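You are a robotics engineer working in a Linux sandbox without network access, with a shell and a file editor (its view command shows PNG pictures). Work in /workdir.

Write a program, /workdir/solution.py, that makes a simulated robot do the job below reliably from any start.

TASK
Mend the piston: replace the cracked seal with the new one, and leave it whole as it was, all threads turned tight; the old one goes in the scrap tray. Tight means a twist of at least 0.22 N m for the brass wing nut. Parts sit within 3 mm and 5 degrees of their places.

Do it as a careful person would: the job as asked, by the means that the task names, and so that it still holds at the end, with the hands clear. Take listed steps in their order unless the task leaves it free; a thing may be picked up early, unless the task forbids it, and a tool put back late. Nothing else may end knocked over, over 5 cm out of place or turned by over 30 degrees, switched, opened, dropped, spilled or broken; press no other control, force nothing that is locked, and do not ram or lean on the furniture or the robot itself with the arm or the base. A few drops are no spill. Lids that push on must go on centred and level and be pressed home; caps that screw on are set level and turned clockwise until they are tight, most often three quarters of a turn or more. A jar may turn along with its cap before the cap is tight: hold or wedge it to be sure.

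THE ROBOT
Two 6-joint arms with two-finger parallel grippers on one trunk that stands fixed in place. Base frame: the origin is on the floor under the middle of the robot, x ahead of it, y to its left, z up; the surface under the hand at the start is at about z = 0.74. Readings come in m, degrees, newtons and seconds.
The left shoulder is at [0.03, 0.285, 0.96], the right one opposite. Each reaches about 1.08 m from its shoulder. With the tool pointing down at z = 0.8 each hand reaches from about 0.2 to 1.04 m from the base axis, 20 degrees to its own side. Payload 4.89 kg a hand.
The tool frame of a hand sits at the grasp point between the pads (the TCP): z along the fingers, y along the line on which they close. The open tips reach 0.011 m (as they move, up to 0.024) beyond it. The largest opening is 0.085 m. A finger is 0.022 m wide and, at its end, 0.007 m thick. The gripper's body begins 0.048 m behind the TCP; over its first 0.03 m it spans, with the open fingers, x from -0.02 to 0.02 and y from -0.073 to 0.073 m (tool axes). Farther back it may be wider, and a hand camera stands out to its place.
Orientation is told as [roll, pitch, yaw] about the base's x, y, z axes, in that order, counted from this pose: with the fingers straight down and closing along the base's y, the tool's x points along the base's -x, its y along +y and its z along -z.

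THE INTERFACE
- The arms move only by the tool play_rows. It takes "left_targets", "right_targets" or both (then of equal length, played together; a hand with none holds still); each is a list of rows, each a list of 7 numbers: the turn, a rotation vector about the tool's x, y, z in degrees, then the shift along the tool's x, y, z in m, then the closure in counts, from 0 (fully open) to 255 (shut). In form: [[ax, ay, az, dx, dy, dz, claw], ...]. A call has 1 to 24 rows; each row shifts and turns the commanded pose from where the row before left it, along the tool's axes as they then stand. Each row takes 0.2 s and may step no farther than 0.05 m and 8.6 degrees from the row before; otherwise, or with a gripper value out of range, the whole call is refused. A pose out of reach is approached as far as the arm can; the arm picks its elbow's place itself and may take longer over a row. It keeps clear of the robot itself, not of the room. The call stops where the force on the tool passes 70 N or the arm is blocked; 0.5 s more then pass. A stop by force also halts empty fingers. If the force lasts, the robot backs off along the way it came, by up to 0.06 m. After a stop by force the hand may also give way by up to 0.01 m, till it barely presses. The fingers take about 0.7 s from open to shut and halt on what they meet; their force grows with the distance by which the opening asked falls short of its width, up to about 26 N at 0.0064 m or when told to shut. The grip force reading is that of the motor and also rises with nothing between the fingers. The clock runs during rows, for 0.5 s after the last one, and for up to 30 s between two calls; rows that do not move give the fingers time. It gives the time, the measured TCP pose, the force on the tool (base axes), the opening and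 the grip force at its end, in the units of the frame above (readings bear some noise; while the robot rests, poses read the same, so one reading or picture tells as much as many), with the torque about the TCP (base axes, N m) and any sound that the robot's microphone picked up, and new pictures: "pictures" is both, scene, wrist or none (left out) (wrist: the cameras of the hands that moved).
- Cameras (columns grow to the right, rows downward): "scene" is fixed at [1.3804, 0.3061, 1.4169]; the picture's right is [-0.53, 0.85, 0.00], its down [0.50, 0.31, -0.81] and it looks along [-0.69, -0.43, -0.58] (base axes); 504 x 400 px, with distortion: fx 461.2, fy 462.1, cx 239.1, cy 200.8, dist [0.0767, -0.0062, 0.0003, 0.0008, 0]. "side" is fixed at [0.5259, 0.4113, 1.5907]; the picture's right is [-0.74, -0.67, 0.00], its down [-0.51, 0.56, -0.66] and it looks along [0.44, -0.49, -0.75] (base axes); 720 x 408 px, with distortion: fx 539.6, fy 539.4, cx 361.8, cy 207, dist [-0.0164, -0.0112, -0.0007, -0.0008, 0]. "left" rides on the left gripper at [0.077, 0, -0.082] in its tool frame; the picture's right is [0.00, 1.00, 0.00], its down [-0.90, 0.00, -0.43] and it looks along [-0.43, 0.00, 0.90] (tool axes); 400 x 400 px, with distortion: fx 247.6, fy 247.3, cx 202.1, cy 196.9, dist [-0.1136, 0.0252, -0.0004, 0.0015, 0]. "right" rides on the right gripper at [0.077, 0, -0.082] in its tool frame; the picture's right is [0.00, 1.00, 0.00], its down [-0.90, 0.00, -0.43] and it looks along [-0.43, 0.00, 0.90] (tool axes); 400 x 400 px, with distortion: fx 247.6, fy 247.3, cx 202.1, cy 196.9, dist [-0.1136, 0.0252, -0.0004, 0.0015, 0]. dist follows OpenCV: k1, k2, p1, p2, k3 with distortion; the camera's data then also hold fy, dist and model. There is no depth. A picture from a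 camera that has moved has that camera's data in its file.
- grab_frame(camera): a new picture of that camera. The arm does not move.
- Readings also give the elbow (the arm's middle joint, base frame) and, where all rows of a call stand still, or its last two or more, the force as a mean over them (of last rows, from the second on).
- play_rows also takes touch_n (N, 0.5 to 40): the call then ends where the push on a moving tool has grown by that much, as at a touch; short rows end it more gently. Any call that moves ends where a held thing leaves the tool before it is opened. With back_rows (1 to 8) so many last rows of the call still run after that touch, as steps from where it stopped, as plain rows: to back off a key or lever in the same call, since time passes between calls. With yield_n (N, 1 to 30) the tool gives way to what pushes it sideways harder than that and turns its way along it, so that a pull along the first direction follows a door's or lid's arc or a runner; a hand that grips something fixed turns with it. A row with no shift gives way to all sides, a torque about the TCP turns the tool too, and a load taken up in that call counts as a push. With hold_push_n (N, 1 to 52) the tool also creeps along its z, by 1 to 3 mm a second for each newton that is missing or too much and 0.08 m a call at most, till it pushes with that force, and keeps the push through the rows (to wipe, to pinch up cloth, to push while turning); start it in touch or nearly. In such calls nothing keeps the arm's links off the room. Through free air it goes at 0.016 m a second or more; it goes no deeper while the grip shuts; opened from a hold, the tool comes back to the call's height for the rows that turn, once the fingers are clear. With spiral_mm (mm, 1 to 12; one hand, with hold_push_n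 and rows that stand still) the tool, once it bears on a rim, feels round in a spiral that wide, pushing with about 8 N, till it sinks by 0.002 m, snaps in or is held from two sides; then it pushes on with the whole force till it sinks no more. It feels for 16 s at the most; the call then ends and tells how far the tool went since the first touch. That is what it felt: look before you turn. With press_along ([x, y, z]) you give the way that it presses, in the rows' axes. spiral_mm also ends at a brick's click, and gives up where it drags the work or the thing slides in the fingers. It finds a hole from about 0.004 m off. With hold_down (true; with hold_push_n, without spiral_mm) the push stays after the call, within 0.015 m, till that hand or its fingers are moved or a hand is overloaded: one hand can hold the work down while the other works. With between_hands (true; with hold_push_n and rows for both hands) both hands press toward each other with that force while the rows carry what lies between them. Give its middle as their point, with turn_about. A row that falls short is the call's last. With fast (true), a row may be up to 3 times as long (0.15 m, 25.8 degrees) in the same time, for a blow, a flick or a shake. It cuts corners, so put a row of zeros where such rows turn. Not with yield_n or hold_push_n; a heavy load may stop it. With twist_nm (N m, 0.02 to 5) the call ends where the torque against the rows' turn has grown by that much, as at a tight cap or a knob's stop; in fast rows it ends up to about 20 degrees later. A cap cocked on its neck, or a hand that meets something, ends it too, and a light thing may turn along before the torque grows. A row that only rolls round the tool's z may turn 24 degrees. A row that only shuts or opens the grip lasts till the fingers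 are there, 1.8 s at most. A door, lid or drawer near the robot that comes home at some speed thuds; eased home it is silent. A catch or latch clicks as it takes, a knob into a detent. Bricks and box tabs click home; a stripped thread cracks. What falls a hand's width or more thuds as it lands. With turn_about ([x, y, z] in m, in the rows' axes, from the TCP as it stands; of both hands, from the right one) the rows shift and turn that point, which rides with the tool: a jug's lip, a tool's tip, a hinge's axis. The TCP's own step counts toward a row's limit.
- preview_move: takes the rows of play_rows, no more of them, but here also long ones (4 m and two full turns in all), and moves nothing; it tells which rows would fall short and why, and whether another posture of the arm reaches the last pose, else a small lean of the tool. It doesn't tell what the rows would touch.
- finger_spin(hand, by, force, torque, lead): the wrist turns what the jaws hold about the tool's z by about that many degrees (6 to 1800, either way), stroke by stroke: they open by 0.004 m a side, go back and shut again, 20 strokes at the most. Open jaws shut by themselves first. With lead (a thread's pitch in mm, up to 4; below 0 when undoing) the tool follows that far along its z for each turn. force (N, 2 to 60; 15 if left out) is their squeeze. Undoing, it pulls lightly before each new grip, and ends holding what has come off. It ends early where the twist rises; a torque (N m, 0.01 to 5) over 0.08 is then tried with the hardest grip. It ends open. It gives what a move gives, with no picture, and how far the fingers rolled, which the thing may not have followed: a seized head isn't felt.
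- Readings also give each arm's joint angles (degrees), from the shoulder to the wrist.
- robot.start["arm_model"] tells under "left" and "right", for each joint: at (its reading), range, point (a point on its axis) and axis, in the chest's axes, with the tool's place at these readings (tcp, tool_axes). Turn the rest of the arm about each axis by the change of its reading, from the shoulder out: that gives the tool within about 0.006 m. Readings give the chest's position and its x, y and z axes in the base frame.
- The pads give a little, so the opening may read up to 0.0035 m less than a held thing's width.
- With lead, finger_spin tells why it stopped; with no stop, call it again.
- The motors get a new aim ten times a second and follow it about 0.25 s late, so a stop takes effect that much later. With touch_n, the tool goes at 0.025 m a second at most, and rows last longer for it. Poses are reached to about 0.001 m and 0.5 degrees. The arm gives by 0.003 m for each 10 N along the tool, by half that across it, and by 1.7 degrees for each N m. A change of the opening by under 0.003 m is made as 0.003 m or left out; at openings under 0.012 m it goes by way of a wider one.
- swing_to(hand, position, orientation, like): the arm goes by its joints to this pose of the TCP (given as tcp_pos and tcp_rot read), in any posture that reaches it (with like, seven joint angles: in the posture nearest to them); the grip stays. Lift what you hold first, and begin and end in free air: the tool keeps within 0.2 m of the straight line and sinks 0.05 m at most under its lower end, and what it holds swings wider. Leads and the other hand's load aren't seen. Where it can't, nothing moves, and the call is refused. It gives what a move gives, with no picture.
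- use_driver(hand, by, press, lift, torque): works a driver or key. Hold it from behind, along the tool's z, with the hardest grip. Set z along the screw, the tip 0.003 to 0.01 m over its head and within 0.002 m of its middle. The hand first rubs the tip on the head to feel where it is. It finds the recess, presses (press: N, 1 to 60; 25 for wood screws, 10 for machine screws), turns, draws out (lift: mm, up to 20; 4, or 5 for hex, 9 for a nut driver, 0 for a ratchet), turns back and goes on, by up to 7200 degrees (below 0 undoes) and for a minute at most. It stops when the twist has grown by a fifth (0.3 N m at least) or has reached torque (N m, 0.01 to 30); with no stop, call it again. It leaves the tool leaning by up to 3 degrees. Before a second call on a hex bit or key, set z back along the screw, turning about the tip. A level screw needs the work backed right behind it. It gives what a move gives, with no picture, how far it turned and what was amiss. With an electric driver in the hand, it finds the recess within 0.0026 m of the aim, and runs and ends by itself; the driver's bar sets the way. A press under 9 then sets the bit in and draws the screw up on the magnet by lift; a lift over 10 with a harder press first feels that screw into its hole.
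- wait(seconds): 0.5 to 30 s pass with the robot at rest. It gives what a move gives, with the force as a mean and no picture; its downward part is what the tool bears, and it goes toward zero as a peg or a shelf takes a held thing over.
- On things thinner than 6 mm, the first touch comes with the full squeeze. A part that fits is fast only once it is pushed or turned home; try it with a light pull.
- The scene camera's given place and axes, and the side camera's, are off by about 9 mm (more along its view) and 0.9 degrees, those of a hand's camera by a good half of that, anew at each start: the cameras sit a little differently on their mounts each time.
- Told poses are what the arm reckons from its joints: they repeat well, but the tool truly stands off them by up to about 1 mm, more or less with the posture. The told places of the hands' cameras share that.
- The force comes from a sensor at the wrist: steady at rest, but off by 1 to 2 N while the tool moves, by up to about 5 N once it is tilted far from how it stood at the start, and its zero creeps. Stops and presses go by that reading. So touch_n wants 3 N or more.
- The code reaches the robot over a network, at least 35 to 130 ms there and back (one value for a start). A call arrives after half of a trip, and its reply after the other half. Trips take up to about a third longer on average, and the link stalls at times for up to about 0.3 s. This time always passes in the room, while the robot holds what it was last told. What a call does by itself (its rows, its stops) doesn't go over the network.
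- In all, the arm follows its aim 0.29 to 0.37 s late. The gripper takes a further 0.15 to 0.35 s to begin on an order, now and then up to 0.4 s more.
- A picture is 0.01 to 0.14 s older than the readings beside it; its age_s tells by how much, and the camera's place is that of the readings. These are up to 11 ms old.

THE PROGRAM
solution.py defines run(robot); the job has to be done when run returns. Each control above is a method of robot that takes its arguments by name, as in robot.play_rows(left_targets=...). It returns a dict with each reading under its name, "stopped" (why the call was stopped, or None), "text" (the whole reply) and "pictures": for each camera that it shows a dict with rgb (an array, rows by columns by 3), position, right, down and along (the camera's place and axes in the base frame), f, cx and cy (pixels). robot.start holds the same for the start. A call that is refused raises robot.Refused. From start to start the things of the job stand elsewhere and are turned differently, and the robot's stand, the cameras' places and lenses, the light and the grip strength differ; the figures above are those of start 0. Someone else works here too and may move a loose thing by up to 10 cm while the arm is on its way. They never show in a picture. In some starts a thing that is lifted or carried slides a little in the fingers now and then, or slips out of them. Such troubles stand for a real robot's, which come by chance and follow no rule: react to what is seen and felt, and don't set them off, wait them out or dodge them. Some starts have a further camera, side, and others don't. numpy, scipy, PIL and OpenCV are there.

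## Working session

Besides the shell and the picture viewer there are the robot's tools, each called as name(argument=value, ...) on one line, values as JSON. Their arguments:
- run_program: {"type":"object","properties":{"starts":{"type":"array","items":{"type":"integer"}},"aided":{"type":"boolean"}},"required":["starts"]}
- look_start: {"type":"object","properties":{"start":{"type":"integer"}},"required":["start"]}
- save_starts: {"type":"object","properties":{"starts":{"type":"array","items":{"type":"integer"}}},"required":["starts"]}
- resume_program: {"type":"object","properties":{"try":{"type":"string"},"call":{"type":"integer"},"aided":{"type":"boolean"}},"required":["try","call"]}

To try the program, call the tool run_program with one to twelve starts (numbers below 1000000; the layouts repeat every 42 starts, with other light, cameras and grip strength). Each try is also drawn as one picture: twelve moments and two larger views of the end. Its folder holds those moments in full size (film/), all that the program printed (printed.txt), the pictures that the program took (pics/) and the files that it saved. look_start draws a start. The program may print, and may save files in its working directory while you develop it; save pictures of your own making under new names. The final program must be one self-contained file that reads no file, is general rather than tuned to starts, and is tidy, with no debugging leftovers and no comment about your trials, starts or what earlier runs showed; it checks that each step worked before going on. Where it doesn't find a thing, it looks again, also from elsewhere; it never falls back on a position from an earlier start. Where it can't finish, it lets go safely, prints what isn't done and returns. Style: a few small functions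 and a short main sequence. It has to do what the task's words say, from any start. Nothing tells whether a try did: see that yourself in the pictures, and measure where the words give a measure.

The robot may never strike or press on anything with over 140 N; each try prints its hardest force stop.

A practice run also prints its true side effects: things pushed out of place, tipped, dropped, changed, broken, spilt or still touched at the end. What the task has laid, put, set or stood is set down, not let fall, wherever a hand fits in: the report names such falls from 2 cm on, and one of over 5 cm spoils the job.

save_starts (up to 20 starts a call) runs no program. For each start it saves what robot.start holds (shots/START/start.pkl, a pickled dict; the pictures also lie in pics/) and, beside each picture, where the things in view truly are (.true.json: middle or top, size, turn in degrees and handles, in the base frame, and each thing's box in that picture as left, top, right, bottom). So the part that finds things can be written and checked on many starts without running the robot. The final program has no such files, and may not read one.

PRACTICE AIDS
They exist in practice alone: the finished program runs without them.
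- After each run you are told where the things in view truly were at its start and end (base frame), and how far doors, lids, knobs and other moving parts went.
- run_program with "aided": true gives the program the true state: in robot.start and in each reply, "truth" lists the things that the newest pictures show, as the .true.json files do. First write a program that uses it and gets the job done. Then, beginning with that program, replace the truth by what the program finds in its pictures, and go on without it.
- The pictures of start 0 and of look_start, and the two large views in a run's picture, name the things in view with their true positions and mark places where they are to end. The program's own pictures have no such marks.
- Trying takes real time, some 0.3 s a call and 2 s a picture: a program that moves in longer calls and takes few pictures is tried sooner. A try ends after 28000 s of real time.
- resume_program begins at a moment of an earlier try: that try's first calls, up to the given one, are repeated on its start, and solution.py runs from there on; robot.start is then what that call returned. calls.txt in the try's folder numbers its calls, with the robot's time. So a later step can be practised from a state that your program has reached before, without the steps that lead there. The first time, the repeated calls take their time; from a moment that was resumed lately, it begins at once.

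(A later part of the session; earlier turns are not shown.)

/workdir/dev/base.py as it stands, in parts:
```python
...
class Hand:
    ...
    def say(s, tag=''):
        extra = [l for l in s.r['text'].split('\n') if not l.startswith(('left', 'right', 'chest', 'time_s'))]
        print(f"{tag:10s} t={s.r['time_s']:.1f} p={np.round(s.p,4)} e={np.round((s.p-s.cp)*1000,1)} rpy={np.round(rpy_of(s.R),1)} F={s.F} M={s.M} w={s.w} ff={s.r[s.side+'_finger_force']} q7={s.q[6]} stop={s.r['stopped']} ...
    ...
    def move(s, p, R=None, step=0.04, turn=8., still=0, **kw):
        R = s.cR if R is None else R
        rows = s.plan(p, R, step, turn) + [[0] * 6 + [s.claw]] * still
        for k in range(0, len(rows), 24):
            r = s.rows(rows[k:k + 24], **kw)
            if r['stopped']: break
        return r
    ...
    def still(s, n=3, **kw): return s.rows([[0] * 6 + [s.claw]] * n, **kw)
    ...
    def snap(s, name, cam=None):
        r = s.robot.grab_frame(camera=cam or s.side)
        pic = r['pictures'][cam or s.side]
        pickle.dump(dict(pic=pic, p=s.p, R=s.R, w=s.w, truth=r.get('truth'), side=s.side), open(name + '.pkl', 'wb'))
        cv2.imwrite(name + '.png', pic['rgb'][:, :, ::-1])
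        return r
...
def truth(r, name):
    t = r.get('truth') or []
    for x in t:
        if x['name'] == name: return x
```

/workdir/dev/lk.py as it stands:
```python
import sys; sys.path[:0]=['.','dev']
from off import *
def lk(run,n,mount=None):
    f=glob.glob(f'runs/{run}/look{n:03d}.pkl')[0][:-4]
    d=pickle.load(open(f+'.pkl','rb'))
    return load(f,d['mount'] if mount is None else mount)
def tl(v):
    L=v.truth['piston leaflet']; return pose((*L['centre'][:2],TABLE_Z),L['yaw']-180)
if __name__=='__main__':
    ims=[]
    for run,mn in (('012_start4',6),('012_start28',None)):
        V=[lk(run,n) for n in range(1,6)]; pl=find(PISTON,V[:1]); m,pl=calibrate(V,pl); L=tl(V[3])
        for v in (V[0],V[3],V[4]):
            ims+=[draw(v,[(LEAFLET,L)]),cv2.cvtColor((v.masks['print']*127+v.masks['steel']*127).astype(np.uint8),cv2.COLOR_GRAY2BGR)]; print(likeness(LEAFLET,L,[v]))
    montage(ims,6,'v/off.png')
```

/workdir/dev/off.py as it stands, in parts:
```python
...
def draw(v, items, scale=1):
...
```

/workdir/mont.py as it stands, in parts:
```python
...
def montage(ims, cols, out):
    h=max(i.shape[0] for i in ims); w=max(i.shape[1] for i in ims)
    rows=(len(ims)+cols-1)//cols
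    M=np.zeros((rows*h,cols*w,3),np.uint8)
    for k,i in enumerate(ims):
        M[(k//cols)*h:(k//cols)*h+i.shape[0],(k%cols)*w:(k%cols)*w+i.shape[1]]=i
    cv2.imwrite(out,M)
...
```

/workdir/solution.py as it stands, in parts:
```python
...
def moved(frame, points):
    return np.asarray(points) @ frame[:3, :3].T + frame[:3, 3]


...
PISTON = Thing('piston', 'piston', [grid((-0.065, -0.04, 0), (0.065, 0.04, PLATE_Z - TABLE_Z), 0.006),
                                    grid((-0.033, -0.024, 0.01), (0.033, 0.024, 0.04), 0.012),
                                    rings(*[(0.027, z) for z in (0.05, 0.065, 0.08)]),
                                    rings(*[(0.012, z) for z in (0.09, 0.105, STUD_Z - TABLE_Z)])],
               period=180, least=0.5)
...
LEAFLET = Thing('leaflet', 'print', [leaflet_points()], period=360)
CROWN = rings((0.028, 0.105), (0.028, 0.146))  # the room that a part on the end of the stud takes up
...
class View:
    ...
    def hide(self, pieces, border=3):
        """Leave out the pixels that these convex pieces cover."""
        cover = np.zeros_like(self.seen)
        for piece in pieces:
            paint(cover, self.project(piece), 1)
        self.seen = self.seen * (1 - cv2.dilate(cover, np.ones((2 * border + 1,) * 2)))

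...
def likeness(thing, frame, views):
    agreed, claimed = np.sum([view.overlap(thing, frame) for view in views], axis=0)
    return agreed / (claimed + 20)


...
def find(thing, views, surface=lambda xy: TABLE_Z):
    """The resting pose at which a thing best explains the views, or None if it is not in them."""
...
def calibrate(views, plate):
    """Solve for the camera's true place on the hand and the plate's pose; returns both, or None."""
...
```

View /workdir/v/a.png

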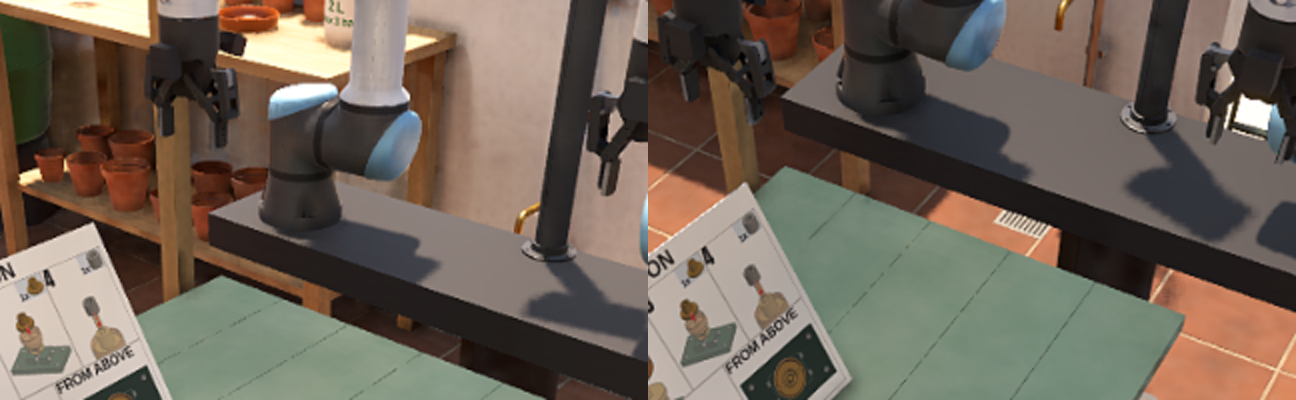

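```bash
cd /workdir && cat > dev/lk8.py <<'E'
from lk import *
from feas3 import leaflet
def err(fr,L): 
    if fr is None: return 'none'
    e=np.linalg.solve(L,fr); return '%4.0f %4.0f %4.0f'%(e[0,3]*1000,e[1,3]*1000,np.degrees(np.arctan2(e[1,0],e[0,0])))
ims=[]
for d in sorted(glob.glob('runs/01[346]_*')):
    run=d[5:]
    V=[lk(run,n,np.eye(4)) for n in range(1,6)]
    pl=find(PISTON,V[:1]); m,pl=calibrate(V,pl)
    T=[x for x in V if 'piston leaflet' in x.truth]
    L=tl(T[0]) if T else np.eye(4)
    for v in V: v.hide([moved(pl,p) for p in PISTON.pieces[1:]+[CROWN]])
    area=[int((v.masks['print']*v.seen).sum()) for v in V]
    W=sorted(V,key=lambda v:-(v.masks['print']*v.seen).sum()); t0=time.time()
    fr=find(LEAFLET,W)
    print(run,area,'true',['%.2f'%likeness(LEAFLET,L,[v]) for v in V],'| one',err(find(LEAFLET,V[:1]),L),'| all',err(fr,L),fr is not None and '%.2f'%likeness(LEAFLET,fr,W),'%.1fs'%(time.time()-t0),flush=True)
    if run in ('014_start22','014_start17'):
        for v in V: ims+=[draw(v,[(LEAFLET,fr)])]
montage(ims,5,'v/off.png')
E
python3 dev/lk8.py
cat > dev/e10.py <<'E'

def run(robot):
    H = Hand(robot, 'left', claw=255); H.say('start')
    H.still(3, hold_push_n=5, spiral_mm=5); H.say('spiral')
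    H.move([H.cp[0], H.cp[1], 0.8408], step=0.005, still=1, touch_n=4); H.say('down')
    H.still(3); H.say('rest'); r = H.snap('a'); print(truth(r, 'brass follower'))
E
cat dev/base.py dev/e10.py > solution.py
```

```text
013_start0 [16709, 30425, 31006, 15340, 11988] true ['0.99', '0.73', '0.98', '0.79', '0.59'] | one    0   -1   -0 | all    1   -0   -0 0.82 7.9s
013_start1 [14562, 7742, 12106, 7243, 13322] true ['0.99', '0.00', '0.98', '0.00', '0.68'] | one   -3   -1   -1 | all none False 6.1s
013_start13 [15115, 8987, 13174, 15995, 15537] true ['0.97', '0.00', '0.97', '0.95', '0.90'] | one    1   -1    0 | all    2   -2    0 0.84 8.1s
013_start2 [34063, 21386, 22373, 17229, 21516] true ['0.98', '0.62', '0.93', '0.85', '0.83'] | one   -2    1   -0 | all   -3   -0   -0 0.87 5.3s
013_start26 [28281, 18893, 21137, 25860, 15470] true ['0.99', '0.61', '0.65', '0.97', '0.65'] | one    1    1    1 | all    2    1    1 0.78 6.4s
013_start28 [23504, 34148, 27393, 22113, 13683] true ['0.99', '0.70', '0.82', '0.50', '0.55'] | one    0   -2    1 | all    0   -2    1 0.72 6.6s
013_start3 [14681, 8553, 13049, 14646, 13724] true ['0.98', '0.00', '0.95', '0.99', '0.87'] | one   -3   -2   -1 | all   -0   -2   -1 0.82 6.3s
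013_start32 [10583, 7395, 16937, 22859, 16269] true ['0.96', '0.00', '0.90', '0.96', '0.99'] | one    1   -2    0 | all   -0   -2    0 0.85 6.7s
013_start40 [22014, 0, 0, 10012, 13655] true ['0.99', '0.00', '0.00', '0.93', '0.93'] | one    0   -0    0 | all   -1   -1   -0 0.89 6.8s
013_start7 [17422, 11999, 22127, 31880, 25925] true ['0.93', '0.85', '0.84', '0.79', '0.99'] | one   10   -1    0 | all   -1   -0    1 0.88 6.9s
014_start0 [16728, 30597, 31756, 12651, 12240] true ['0.99', '0.73', '0.99', '0.66', '0.60'] | one   -0   -1    0 | all    0   -1   -0 0.80 7.0s
014_start12 [10993, 7526, 10913, 21722, 17275] true ['0.96', '0.00', '0.94', '0.77', '0.99'] | one   93    7    2 | all   -3    0   -1 0.80 7.0s
014_start17 [10866, 8936, 15937, 25160, 17608] true ['0.98', '0.00', '0.98', '0.72', '0.72'] | one   -1   -4   -0 | all -137  -45   19 0.71 6.4s
014_start18 [11696, 0, 16703, 15885, 19324] true ['0.97', '0.00', '0.96', '0.84', '0.98'] | one    1   -2   -1 | all   -1   -3   -0 0.95 7.1s
014_start22 [0, 8844, 6537, 21312, 13032] true ['0.00', '0.00', '0.95', '0.99', '0.86'] | one none | all    6   -2   -1 0.65 6.7s
014_start26 [28254, 19686, 21311, 24892, 13196] true ['0.99', '0.65', '0.67', '0.95', '0.55'] | one    1    1    1 | all    1    1    1 0.77 6.4s
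014_start28 [23513, 34719, 27602, 21949, 13493] true ['0.99', '0.71', '0.82', '0.51', '0.54'] | one   -0   -2    0 | all   -0   -2    0 0.72 7.6s
014_start33 [12789, 1959, 9380, 15101, 15845] true ['0.96', '0.00', '0.89', '1.00', '1.00'] | one  110    1    1 | all   20    0    1 0.94 7.1s
014_start40 [22054, 0, 0, 9519, 14004] true ['0.99', '0.00', '0.00', '0.94', '0.93'] | one   -1    0    0 | all   -1   -0   -0 0.90 5.9s
014_start7 [17415, 11764, 21969, 24970, 25938] true ['0.93', '0.83', '0.83', '0.90', '0.98'] | one   10   -1    0 | all   -0   -0    1 0.90 6.9s
014_start8 [20008, 45677, 40218, 34214, 17685] true ['0.99', '0.82', '1.00', '0.77', '0.71'] | one   -0   -1    0 | all    1    1    1 0.86 7.2s
014_start9 [8194, 22284, 25339, 23647, 25973] true ['0.98', '0.63', '0.94', '0.96', '0.99'] | one    1   -1    0 | all   -0   -1    0 0.90 6.9s
016_start52 [50387, 30402, 38551, 27199, 22214] true ['0.99', '0.86', '0.95', '0.99', '0.80'] | one    0    0   -0 | all   -0   -0    0 0.93 5.2s
016_start56 [29460, 0, 9013, 13186, 13167] true ['0.96', '0.00', '0.83', '0.84', '0.71'] | one    0    1    1 | all   -1   -0    0 0.86 7.2s
016_start57 [28339, 26061, 22322, 26109, 17795] true ['0.99', '0.58', '0.72', '0.74', '0.78'] | one    1   -1    1 | all    1   -0    1 0.76 7.4s
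016_start58 [16260, 8397, 17451, 21514, 12310] true ['0.99', '0.00', '0.98', '0.90', '0.85'] | one   -0   -0   -0 | all    1   -1    0 0.79 7.9s
016_start61 [19215, 7715, 18419, 17469, 15806] true ['0.98', '0.00', '0.92', '0.99', '0.93'] | one    1    2    1 | all    1    2    1 0.85 6.9s
016_start62 [19893, 22767, 20755, 20873, 17376] true ['0.97', '0.61', '0.98', '0.72', '0.87'] | one   -2    5   -0 | all   -2   -1   -1 0.84 7.2s
016_start63 [27322, 0, 10703, 22763, 14018] true ['0.98', '0.00', '0.92', '0.91', '0.70'] | one   -3    0   -1 | all   -5   -1   -1 0.90 5.9s
016_start65 [19532, 7166, 15839, 16325, 14586] true ['0.99', '0.00', '0.88', '0.86', '0.70'] | one    1   -1    0 | all -109   -3   -0 0.84 6.9s
016_start66 [30200, 7178, 18551, 23236, 14090] true ['1.00', '0.00', '0.88', '0.83', '0.76'] | one   -1   -0    0 | all  -14   -4    2 0.81 6.5s
016_start67 [26066, 7710, 6703, 21744, 14397] true ['0.95', '0.00', '0.99', '0.99', '1.00'] | one    8    0    0 | all    9    0    0 0.87 6.2s
016_start69 [34880, 7255, 13133, 15635, 15989] true ['0.99', '0.00', '0.99', '0.96', '0.99'] | one   -1    0   -0 | all   -1   -1   -0 0.91 6.3s
016_start71 [27715, 0, 0, 20484, 15064] true ['0.98', '0.00', '0.00', '0.98', '0.98'] | one   -1   -2    0 | all  -18   -4   -1 0.89 6.8s
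```

resume_program(try="016_start67", call=177, aided=true)

```text
start 67: the program ran to its end; ended at 338 s after 4 calls; force stops 0; side effects: wp follower is still touched; picture: runs/018_start67/film.png
truly, at the start (base frame, m): new seal middle [0.725, -0.065, 0.749], turned -56.0 degrees; brass follower middle [0.78, 0.04, 0.82], turned -180.0 degrees; steel spacer middle [0.78, 0.04, 0.842], turned -180.0 degrees; brass wing nut middle [0.78, 0.04, 0.862], turned -180.0 degrees; cracked seal middle [0.78, 0.04, 0.811], turned 180.0 degrees; scrap top [0.96, 0.06, 0.744], turned 180.0 degrees; piston leaflet middle [0.749, -0.258, 0.873], turned -174.0 degrees
truly, at the end (base frame, m): new seal middle [0.78, 0.04, 0.811], turned -56.0 degrees; brass follower middle [0.781, 0.04, 0.82], turned -167.0 degrees; steel spacer middle [0.78, 0.161, 0.748], turned -179.0 degrees; brass wing nut middle [0.629, 0.041, 0.752], turned -177.0 degrees; cracked seal middle [0.932, 0.06, 0.753], turned 165.0 degrees; scrap top [0.96, 0.06, 0.744], turned -180.0 degrees; scrap tray middle [0.96, 0.06, 0.754], turned -180.0 degrees; piston leaflet middle [0.749, -0.258, 0.873], turned -174.0 degrees
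start      t=321.7 p=[0.7802 0.0407 0.8825] e=[0. 0. 0.] rpy=[ 0.  -0.1  0. ] F=[ 1.2 -1.5 -1.8] M=[0.09 0.06 0.  ] w=0.0232 ff=35.9 q7=18.3 stop=stopped in row 8 (left hand): the force on the tool changed by as much as was asked; the commanded pose now lies on the row's line, as far along as the tool got ["stopped in row 8 (left hand): the force on the tool changed by as much as was asked; the commanded pose now lies on the row's line, as far along as the tool got"]
spiral     t=335.3 p=[0.7818 0.0398 0.845 ] e=[0. 0. 0.] rpy=[ 0.   0.1 -0.1] F=[ 0.6 -0.6  1.2] M=[0.12 0.06 0.03] w=0.0232 ff=36.0 q7=18.3 stop=stopped in row 3 (left hand): it sank and bears again, or is held from two sides; the commanded pose is now the measured one ['the left tool went since the first touch: [0.0012, -0.0008, -0.0003]', 'stopped in row 3 (left hand): it sank and bears again, or is held from two sides; the commanded pose is now the measured one']
down       t=336.4 p=[0.7818 0.0398 0.845 ] e=[0. 0. 0.] rpy=[ 0.   0.1 -0.1] F=[ 0.7 -0.7  0.8] M=[0.11 0.07 0.02] w=0.0232 ff=36.3 q7=18.2 stop=stopped in row 2 (left hand): the force on the tool changed by as much as was asked; the commanded pose now lies on the row's line, as far along as the tool got ["stopped in row 2 (left hand): the force on the tool changed by as much as was asked; the commanded pose now lies on the row's line, as far along as the tool got"]
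rest       t=337.7 p=[0.7818 0.0398 0.845 ] e=[0. 0. 0.] rpy=[ 0.   0.1 -0.1] F=[ 0.8 -0.8  0.2] M=[0.12 0.08 0.02] w=0.0232 ff=36.0 q7=18.2 stop=None 
{'name': 'brass follower', 'centre': [0.781, 0.04, 0.82], 'size': [0.046, 0.046, 0.028], 'yaw': -167.0, 'tilt': 0, 'foot_top_z': [0.806, 0.834]}
```

View /workdir/v/off.png

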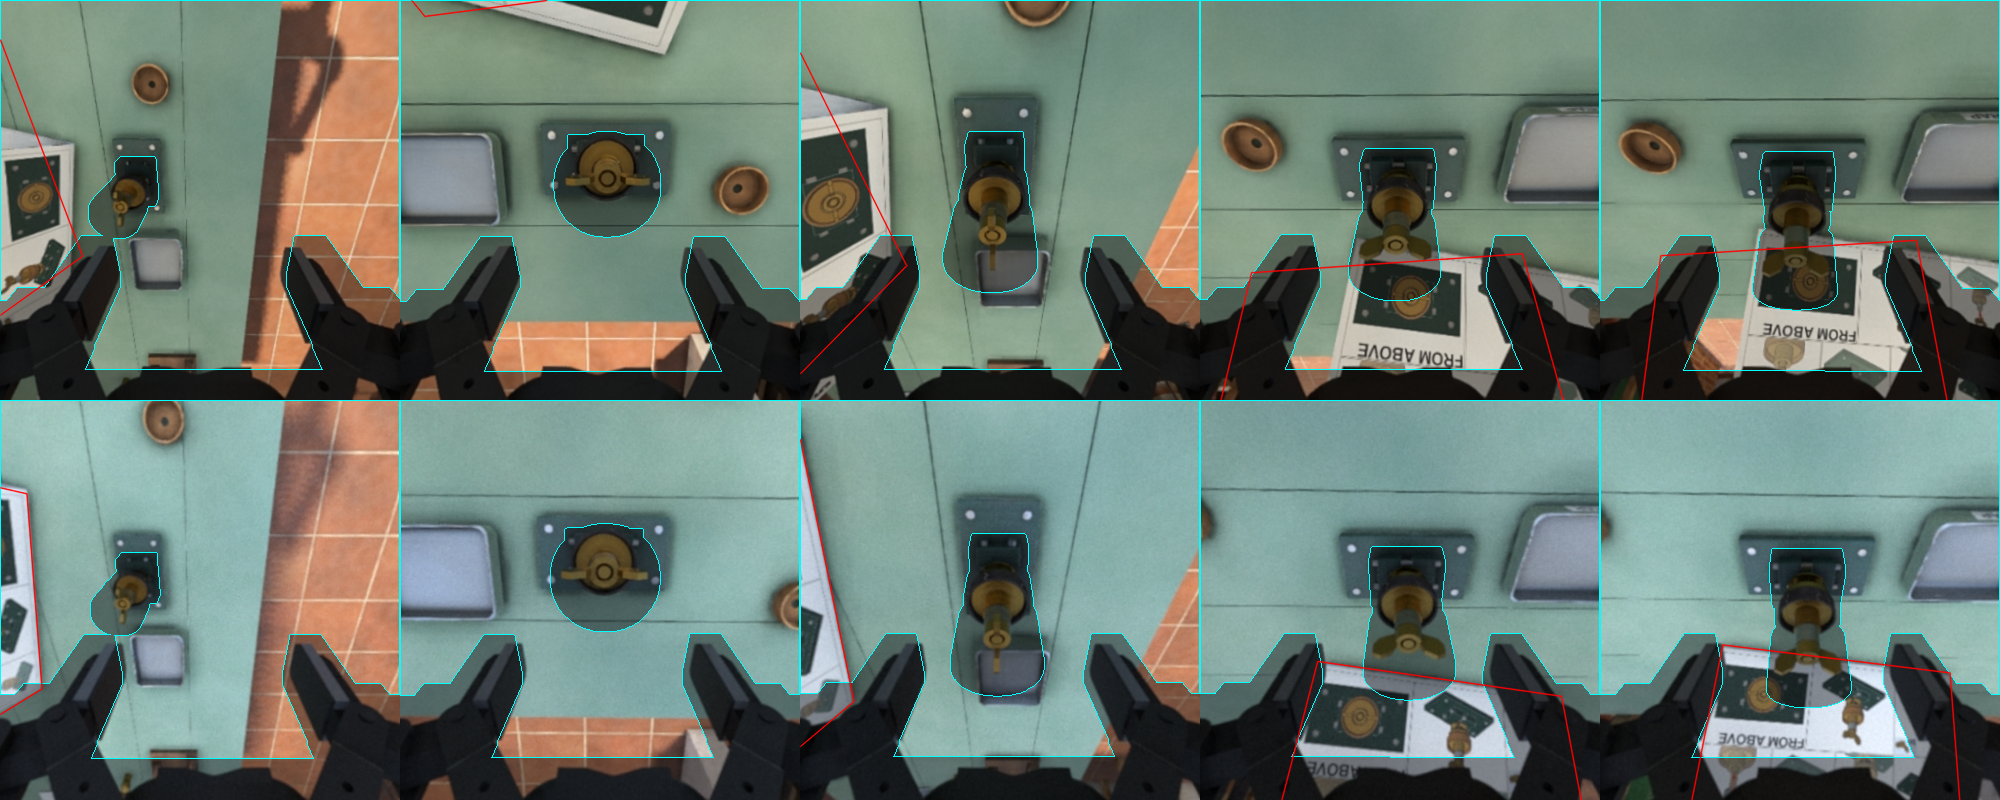

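```bash
cd /workdir && sed -n 1,420p dev/sol.py
```

```text
"""Mend the pump piston: swap its cracked seal for the new one and screw it together again.

One hand does the work, guided by its own camera, which it first calibrates on the bolts of the
piston's plate. Lengths are in m, angles in degrees, and poses are 4 x 4 matrices in the base frame.
"""
from copy import copy
from dataclasses import dataclass
from functools import cached_property
from itertools import product

import cv2
import numpy as np
from scipy.optimize import least_squares, minimize
from scipy.spatial.transform import Rotation

TABLE_Z, PLATE_Z, BOLT_Z, STUD_Z, CARRY_Z = 0.74, 0.751, 0.7533, 0.861, 0.915
THREAD_Z, PITCH = 0.859, 0.0015  # the nut's underside where it meets the thread; rise per turn
SNUG, TIGHT = 0.12, 0.42  # N m, the latter with a margin over the 0.22 asked for
TIGHTENING = 17  # the turn from snug to tight
FULLY_OPEN, NUT_CLEARANCE, WING_GAP, LETTING_GO = 0.085, 0.066, 0.03, 0.009
TILTS = (0, -10, 10, -20, 20, -25, -30, 30, -35, 35, -40, 40, 45, 50)  # below 0 the hand's camera is low
STEEP_TILTS = (60, 65, 70)
YAWS = range(-180, 180, 15)
ARM_RADIUS, FARTHEST = 0.05, 1.2  # what lies farther from the base than this is out of reach
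GAP = 0.01  # the most that a part may be short of its place when there is no room to go lower
TRIES, MOST_STROKES = 8, 30


class Failure(Exception):
    """The job cannot go on."""


class Slipped(Exception):
    """The held part has left the fingers."""


# ---------------------------------------------------------------------------------------- geometry

def pose(position=(0, 0, 0), yaw=0.0, tilt=0.0, roll=0.0):
    frame = np.eye(4)
    frame[:3, :3] = Rotation.from_euler('xyz', [roll, tilt, yaw], degrees=True).as_matrix()
    frame[:3, 3] = position
    return frame


def tool_pose(position, yaw, tilt=0.0, roll=0.0):
    return pose(position, yaw, tilt, roll) @ np.diag([-1.0, 1.0, -1.0, 1.0])


def moved(frame, points):
    return np.asarray(points) @ frame[:3, :3].T + frame[:3, 3]


def raised(frame, height):
    return pose((0, 0, height)) @ frame


def lifted(frame):
    return raised(frame, max(CARRY_Z - frame[2, 3], 0))


def yaw_of(frame):
    return np.degrees(np.arctan2(-frame[0, 1], frame[1, 1]))


def wrap(angle, period=360):
    return (angle + period / 2) % period - period / 2


def grid(low, high, step=np.inf):
    """Points that fill a box; without a step, its corners."""
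    axes = [np.unique(np.linspace(a, b, 2 + int(abs(b - a) / step))) for a, b in zip(low, high)]
    return np.array(list(product(*axes)))


def rings(*circles):
    """Points on level circles about the z axis, each given as (radius, height)."""
    angles = np.radians(np.arange(0, 360, 10))
    return np.vstack([np.c_[r * np.cos(angles), r * np.sin(angles), np.full(36, z)] for r, z in circles])


# ------------------------------------------------------------------------------------------ things

@dataclass(eq=False)
class Thing:
    """A rigid shape with its origin in the middle of its underside."""
    name: str
    colour: str
    pieces: list  # convex sets of points
    period: int = 0  # the turn after which it looks the same when upright; 0 if it is round
    rests: tuple = (0,)  # the rolls about its x axis at which it can lie
    bore: tuple = ()  # heights of the lower and upper mouth of its hole
    normals: np.ndarray = None  # given for mirror-like steel, which shows only where it faces the sky
    seat: float = 0.0  # height of its underside on the piston
    grip: float = 0.002  # height of the fingertips on it when it is upright
    waist: float = 0.0  # height at which it is gripped when it is not
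    least: float = 0.6  # the likeness from which it counts as found

    @cached_property
    def points(self):
        return np.vstack(self.pieces)

    @cached_property
    def size(self):
        return np.ptp(self.points, axis=0).max()

    def resting(self, x, y, yaw, roll, surface):
        frame = pose(yaw=yaw, roll=roll)
        points = moved(frame, self.points)
        middle = moved(frame, (0, 0, self.points[:, 2].max() / 2))
        frame[:3, 3] = x - middle[0], y - middle[1], surface - points[:, 2].min(initial=0)
        return frame


def seal(name, colour, rests):
    return Thing(name, colour, [rings((0.025, 0), (0.027, 0.018))], rests=rests, bore=(0, 0.004),
                 seat=0.802, grip=0.008, waist=0.009)


def wing(side):
    outline = [(9.6, 2.8), (21.9, 8.5), (26, 16.5), (26, 21.6), (21, 24.5), (12.6, 19), (10, 13.8)]
    return np.array([(side * r, y, z) for r, z in outline for y in (-2, 2)]) / 1000


def leaflet_points():
    """The front of the leaning board and the two ends of its stand."""
    slices = [(z, -0.0965 + 0.21 * z, 0.0965 - 0.51 * z) for z in np.linspace(0, 0.265, 25)]
    return np.vstack([grid((-0.21, front, z), (0.21, front, z), 0.012) for z, _, front in slices]
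                     + [grid((x, back, z), (x, front, z), 0.02) for z, back, front in slices for x in (-0.21, 0.21)])


def rim_points():
    points = grid((-0.064, -0.049, 0.028), (0.064, 0.049, 0.028), 0.005)
    return points[(abs(points[:, 0]) > 0.063) | (abs(points[:, 1]) > 0.048)]


OLD_SEAL, NEW_SEAL = seal('cracked seal', 'black', (0, 83)), seal('new seal', 'brown', (0, 83, 180))
FOLLOWER = Thing('follower', 'brass', [rings((0.023, 0), (0.023, 0.005)), rings((0.012, 0.005), (0.012, 0.028))],
                 rests=(0, 115, 180), bore=(0, 0.028), seat=0.806, grip=0.015, waist=0.004, least=0.72)
SPACER = Thing('spacer', 'steel', [rings((0.0105, 0), (0.0105, 0.016), (0.0105, 0.016))], rests=(0, 90),
               bore=(0, 0.016), normals=rings((1, 0), (1, 0), (0, 1)), seat=0.834, waist=0.008, least=0.53)
NUT = Thing('wing nut', 'brass', [rings((0.01, 0), (0.01, 0.012)), wing(1), wing(-1)], period=180,
            rests=(0, 90, 122), bore=(0, 0.012), seat=0.85, waist=0.019, least=0.53)
PISTON = Thing('piston', 'piston', [grid((-0.065, -0.04, 0), (0.065, 0.04, PLATE_Z - TABLE_Z), 0.006),
                                    grid((-0.033, -0.024, 0.01), (0.033, 0.024, 0.04), 0.012),
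                                    rings(*[(0.027, z) for z in (0.05, 0.065, 0.08)]),
                                    rings(*[(0.012, z) for z in (0.09, 0.105, STUD_Z - TABLE_Z)])],
               period=180, least=0.5)
TRAY = Thing('scrap tray', 'neutral', [rim_points()], period=180)
LEAFLET = Thing('leaflet', 'print', [leaflet_points()], period=360)
CROWN = rings((0.028, 0.105), (0.028, 0.146))  # the room that a part on the end of the stud takes up
BOLTS = grid((-0.057, -0.027, BOLT_Z - TABLE_Z), (0.057, 0.027, BOLT_Z - TABLE_Z))


# ------------------------------------------------------------------------------------------ vision

def ramp(value, low, high):
    return np.clip((value - low) / (high - low), 0, 1)


def blobs(mask, least):
    """The patches of a mask that have at least so many pixels, largest first, as lists of pixels."""
    count, labels, stats, _ = cv2.connectedComponentsWithStats((mask > 0.5).astype(np.uint8))
    order = sorted(range(1, count), key=lambda k: -stats[k, 4])
    return [np.argwhere(labels == k)[:, ::-1] for k in order if stats[k, 4] >= least]


def paint(canvas, pixels, value):
    """Fill the convex hull of the pixels."""
    if len(pixels) > 2:
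        hull = cv2.convexHull(np.round(np.clip(pixels, -3000, 3000) * 16).astype(np.int32))
        cv2.fillConvexPoly(canvas, hull, value, shift=4)
    return canvas


def colour_masks(rgb):
    """How much each pixel belongs to each colour, judged against the green of the table."""
    rgb = cv2.GaussianBlur(rgb.astype(np.float32), (0, 0), 0.7)
    r, g, b = rgb.transpose(2, 0, 1)
    green = (2 * g > 1.07 * (r + b)) & (g > r) & (g > 40)
    r, g, b = (rgb / np.median(rgb[green] if green.any() else rgb[g >= 0] + 1, axis=0)).transpose(2, 0, 1)
    light = (r + g + b) / 3
    warm, yellow = (r - g) / (light + 0.1), (g - b) / (light + 0.1)
    neutral = ramp(warm - yellow, 0.1, 0.2) * (yellow < 0.06) * (warm < 0.4)
    masks = {'table': (abs(warm) < 0.1) * (abs(yellow) < 0.15) * (light > 0.35),
             'brass': ramp(yellow, 0.15, 0.3) * (yellow > 0.6 * warm) * ramp(light, 0.2, 0.35),
             'brown': ramp(warm, 0.2, 0.35) * (yellow < 0.62 * warm) * (yellow > 0.1 * warm),
             'black': ramp(light, 0.5, 0.38) * ramp(warm - yellow, 0.02, 0.1) * (yellow < 0.06),
             'steel': neutral * ramp(light, 0.6, 0.8),
             'neutral': neutral}
    masks['print'] = np.zeros(g.shape, np.float32)
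    for sheet in blobs(masks['steel'], 6000):
        paint(masks['print'], sheet, 1)
    masks['piston'] = np.maximum(ramp(light, 0.7, 0.55), masks['brass']) * (1 - masks['print'])
    return {name: mask.astype(np.float32) for name, mask in masks.items()}


class View:
    """An undistorted picture of a hand's camera, sorted into colours."""

    def __init__(self, picture, mount):
        self.focal = np.array([picture['f'], picture.get('fy', picture['f'])])
        self.centre = np.array([picture['cx'], picture['cy']])
        lens = np.vstack([np.c_[np.diag(self.focal), self.centre], (0, 0, 1)])
        self.masks = colour_masks(cv2.undistort(picture['rgb'], lens, np.array(picture.get('dist', [0.0] * 5))))
        self.told = np.eye(4)
        self.told[:3] = np.transpose([picture[key] for key in ('right', 'down', 'along', 'position')])
        self.camera = self.told @ mount
        self.seen = np.ones_like(self.masks['table'])
        green = np.vstack(blobs(self.masks['table'], 2000) + [np.empty((0, 2), int)])
        self.table = paint(np.zeros_like(self.seen), green, 1)

    def project(self, points):
        """Pixels of those points that lie in front of the camera."""
        local = (points - self.camera[:3, 3]) @ self.camera[:3, :3]
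        local = local[local[:, 2] > 0.01]
        return local[:, :2] / local[:, 2:] * self.focal + self.centre

    def on_level(self, pixels, height):
        """Where the rays through these pixels meet a level plane."""
        pixels = np.atleast_2d(pixels)
        rays = np.c_[(pixels - self.centre) / self.focal, np.ones(len(pixels))] @ self.camera[:3, :3].T
        return self.camera[:3, 3] + rays * (height - self.camera[2, 3]) / np.minimum(rays[:, 2:], -0.1)

    def hide(self, pieces, border=3):
        """Leave out the pixels that these convex pieces cover."""
        cover = np.zeros_like(self.seen)
        for piece in pieces:
            paint(cover, self.project(piece), 1)
        self.seen = self.seen * (1 - cv2.dilate(cover, np.ones((2 * border + 1,) * 2)))

    def outline(self, thing, frame):
        """The pixels of a thing's pieces and of the visible mouth of its hole."""
        toward = self.camera[:3, 3] - frame[:3, 3]
        toward /= np.linalg.norm(toward)
        pieces = thing.pieces
        if thing.normals is not None:
            normals = thing.normals @ frame[:3, :3].T
            pieces = [thing.points[2 * (normals @ toward) * np.maximum(normals[:, 2], 0) > toward[2]]]
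        mouth = rings((0.0055, thing.bore[int(toward @ frame[:3, 2] > 0)])) if thing.bore else np.empty((0, 3))
        return [self.project(moved(frame, piece)) for piece in pieces], self.project(moved(frame, mouth))

    def overlap(self, thing, frame):
        """Pixels on which a thing at this pose and the picture agree, and pixels that either claims."""
        pieces, mouth = self.outline(thing, frame)
        pixels = np.vstack(pieces)
        if len(pixels) < 3:
            return 0.0, 0.0
        border = 3 + 0.1 * np.ptp(pixels, axis=0).max()
        low, high = np.clip([pixels.min(0) - border, pixels.max(0) + border + 2], 0, self.seen.shape[::-1]).astype(int)
        if (high - low).min() < 2:
            return 0.0, 0.0
        canvas = np.zeros(2 * (high - low)[::-1], np.float32)
        for piece, value in zip(pieces + [mouth], [1] * len(pieces) + [0]):
            paint(canvas, 2 * (piece - low) + 0.5, value)
        shape = cv2.resize(canvas, None, fx=0.5, fy=0.5, interpolation=cv2.INTER_AREA)
        window = np.s_[low[1]:high[1], low[0]:high[0]]
        seen, mask = self.seen[window], self.masks[thing.colour][window]
        return float((np.minimum(shape, mask) * seen).sum()), float((np.maximum(shape, mask) * seen).sum())


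def likeness(thing, frame, views):
    agreed, claimed = np.sum([view.overlap(thing, frame) for view in views], axis=0)
    return agreed / (claimed + 20)


def climb(score, start, steps):
    """Simplex search for the best score, along the axes that have a step; returns it and where it is."""
    moves, best, at = np.diag(steps)[np.nonzero(steps)], 0, np.array(start, float)
    for size in (1, 0.5):
        simplex = size * np.eye(len(moves) + 1)[:, 1:]
        result = minimize(lambda shares: -score(at + shares @ moves), simplex[0], method='Nelder-Mead',
                          options={'initial_simplex': simplex, 'xatol': 0.02, 'fatol': 1, 'maxfev': 200})
        best, at = -result.fun, at + result.x @ moves
    return best, at


def guesses(thing, view, surface):
    """Rough resting places (x, y, yaw, roll, surface) of a thing, one set for each patch of its colour."""
    mask = view.masks[thing.colour] * view.seen * (1 if thing is LEAFLET else view.table)
    for patch in blobs(mask, 25)[:8]:
        x, y, _ = view.on_level(patch.mean(0), TABLE_Z + thing.points[:, 2].mean())[0]
        for roll in thing.rests if np.hypot(x, y) < FARTHEST else ():
            period = 360 if roll % 180 else thing.period
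            for yaw in range(0, max(period, 1), 15):
                front = moved(pose(yaw=yaw), (0, 1, 0))[:2]
                if thing is not LEAFLET or front @ (view.camera[:2, 3] - (x, y)) > 0:
                    yield x, y, yaw, roll, surface((x, y))


def find(thing, views, surface=lambda xy: TABLE_Z):
    """The resting pose at which a thing best explains the views, or None if it is not in them."""
    def score(place):
        return likeness(thing, thing.resting(*place), views)

    ranked = sorted(guesses(thing, views[0], surface), key=score, reverse=True)
    starts = [place for roll in thing.rests for place in [p for p in ranked if p[3] == roll][:9 // len(thing.rests)]]
    fits = [climb(score, place, (thing.size / 12, thing.size / 12, 10 * bool(thing.period or place[3] % 180), 0, 0))
            for place in starts]
    best, place = max(fits, key=lambda fit: fit[0], default=(0, None))
    return thing.resting(*place) if best >= thing.least else None


def bolt_pixels(view, plate, gate):
    """Pairs of a bolt's number and the middle of the bright spot that lies where it is expected."""
    mask = view.masks['steel']
    spots = [np.average(spot, axis=0, weights=mask[spot[:, 1], spot[:, 0]])
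             for spot in blobs(mask * view.seen, 8) if len(spot) < 250]
    for number, expected in enumerate(view.project(moved(plate, BOLTS))):
        near = [spot for spot in spots if np.linalg.norm(spot - expected) < gate]
        if near:
            yield number, min(near, key=lambda spot: np.linalg.norm(spot - expected))


def calibrate(views, plate):
    """Solve for the camera's true place on the hand and the plate's pose; returns both, or None."""
    def unpack(values):
        mount = pose(values[:3] / 1000, *values[3:6])
        for view in views:
            view.camera = view.told @ mount
        return mount, plate @ pose((*values[6:8] / 1000, 0), values[8])

    def errors(values):
        bolts = moved(unpack(values)[1], BOLTS)
        misses = [view.project(bolts)[number] - pixel for view, number, pixel in sightings]
        return np.concatenate(misses + [values[:3] / 30, values[3:6] / 3])

    values = np.zeros(9)
    for gate in (24, 10, 3):
        sightings = [(view, *pair) for view in views for pair in bolt_pixels(view, unpack(values)[1], gate)]
        if len(sightings) < 9:
            return None
        values = least_squares(errors, values, loss='soft_l1', f_scale=0.5).x
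    return unpack(values)


# -------------------------------------------------------------------------------------------- hand

def finger_reach(opening):
    """How far the fingertips stand beyond the TCP."""
    return np.interp(opening, (0.024, 0.04, 0.054, 0.07, FULLY_OPEN), (0.0238, 0.0226, 0.0206, 0.0168, 0.011))


def hand_blocks(opening):
    """Opposite corners of boxes that hold the fingertips, the fingers, the body and the camera."""
    half, tip = opening / 2, finger_reach(opening)
    finger = [(0.011, 0.008, tip - 0.03, tip), (0.012, 0.016, tip - 0.04, tip - 0.03), (0.018, 0.03, -0.05, tip - 0.04)]
    blocks = [[(-x, side * half, back), (x, side * (half + thick), front)]
              for x, thick, back, front in finger for side in (-1, 1)]
    blocks += [[(-0.02, -0.073, -0.08), (0.02, 0.073, -0.048)], [(-0.04, -0.065, -0.2), (0.04, 0.065, -0.08)],
               [(0.04, -0.03, -0.125), (0.105, 0.03, -0.07)]]
    return np.sort(blocks, axis=1)


class Hand:
    """One arm. It keeps the pose last commanded (aim) beside the measured one (tool)."""

    def __init__(self, robot, side):
        self.robot, self.side, self.sign = robot, side, 1 if side == 'left' else -1
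        self.shoulder = np.add(robot.start['chest position'], robot.start['arm_model'][side]['point'][0])
        self.mount, self.plate = np.eye(4), None  # from the calibration: the camera's error, the plate's pose
        self.opening = FULLY_OPEN
        self.held, self.grip, self.held_width = None, None, 0.0
        self.read(robot.start)
        self.aim = self.tool
        plane = pose(self.shoulder, self.heading(self.tool))
        self.parked = tool_pose(moved(plane, (0.33, -self.sign * 0.134, 0.17)), 0)  # folded, out of the other's way

    def read(self, reply):
        roll, tilt, yaw = reply[self.side + '_tcp_rot']
        self.tool = tool_pose(reply[self.side + '_tcp_pos'], yaw, tilt, roll)
        self.width, self.twist = reply[self.side + '_gripper_width'], reply[self.side + '_moment'][2]
        self.stopped = reply.get('stopped') or ''

    @property
    def load(self):
        """The pose of the held part."""
        return self.tool @ self.grip

    @property
    def yaw(self):
        return self.coordinates(self.aim)[3]

    def heading(self, tool):
        """The direction of the upright plane in which the arm bends."""
        x, y, _ = moved(tool, (0, 0, -0.242)) - self.shoulder
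        return np.degrees(np.arctan2(y, x) + self.sign * np.arcsin(min(0.134 / np.hypot(x, y), 1)))

    def coordinates(self, tool):
        """x, y, z, yaw and tilt, with the yaw counted the way the wrist can turn."""
        heading = self.heading(tool)
        return np.r_[tool[:3, 3], heading + wrap(yaw_of(tool) - heading), np.degrees(np.arcsin(tool[2, 0]))]

    def arm(self, tool):
        """Points along the arm from the wrist to the elbow, or None if it should not take this pose."""
        heading = self.heading(tool)
        left = np.array([-np.sin(np.radians(heading)), np.cos(np.radians(heading)), 0])
        link = np.cross(left, tool[:3, 2])
        link /= np.linalg.norm(link)
        wrist = moved(tool, (0, 0, -0.242))
        cuff = wrist + 0.1 * link + 0.134 * self.sign * left
        span = np.linalg.norm(cuff - self.shoulder)
        if not 0.3 < span < 0.812 or tool[:3, 0] @ link < -0.97 or self.sign * heading > 5:
            return None
        out, along = (cuff - self.shoulder) / span, (span ** 2 + 0.425 ** 2 - 0.392 ** 2) / (2 * span)
        elbow = self.shoulder + along * out + np.sqrt(0.425 ** 2 - along ** 2) * np.cross(out, left)
        return np.vstack([wrist, np.linspace(wrist + 0.1 * link, cuff + 0.025 * self.sign * left, 4),
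                          np.linspace(cuff, elbow, 10)[1:]])

    def reaches(self, xy):
        """Whether it can work at this place with the fingers straight down."""
        return self.arm(tool_pose((*xy, CARRY_Z), 0)) is not None

    def clear(self, tool, openings, margin, obstacles):
        """Whether the arm can take this pose with that much room around the hand."""
        arm = self.arm(tool)
        if arm is None or arm[:, 2].min() < TABLE_Z + 0.075:
            return False
        blocks = np.vstack([hand_blocks(opening) for opening in openings])
        local = moved(np.linalg.inv(tool), obstacles)[:, None]
```

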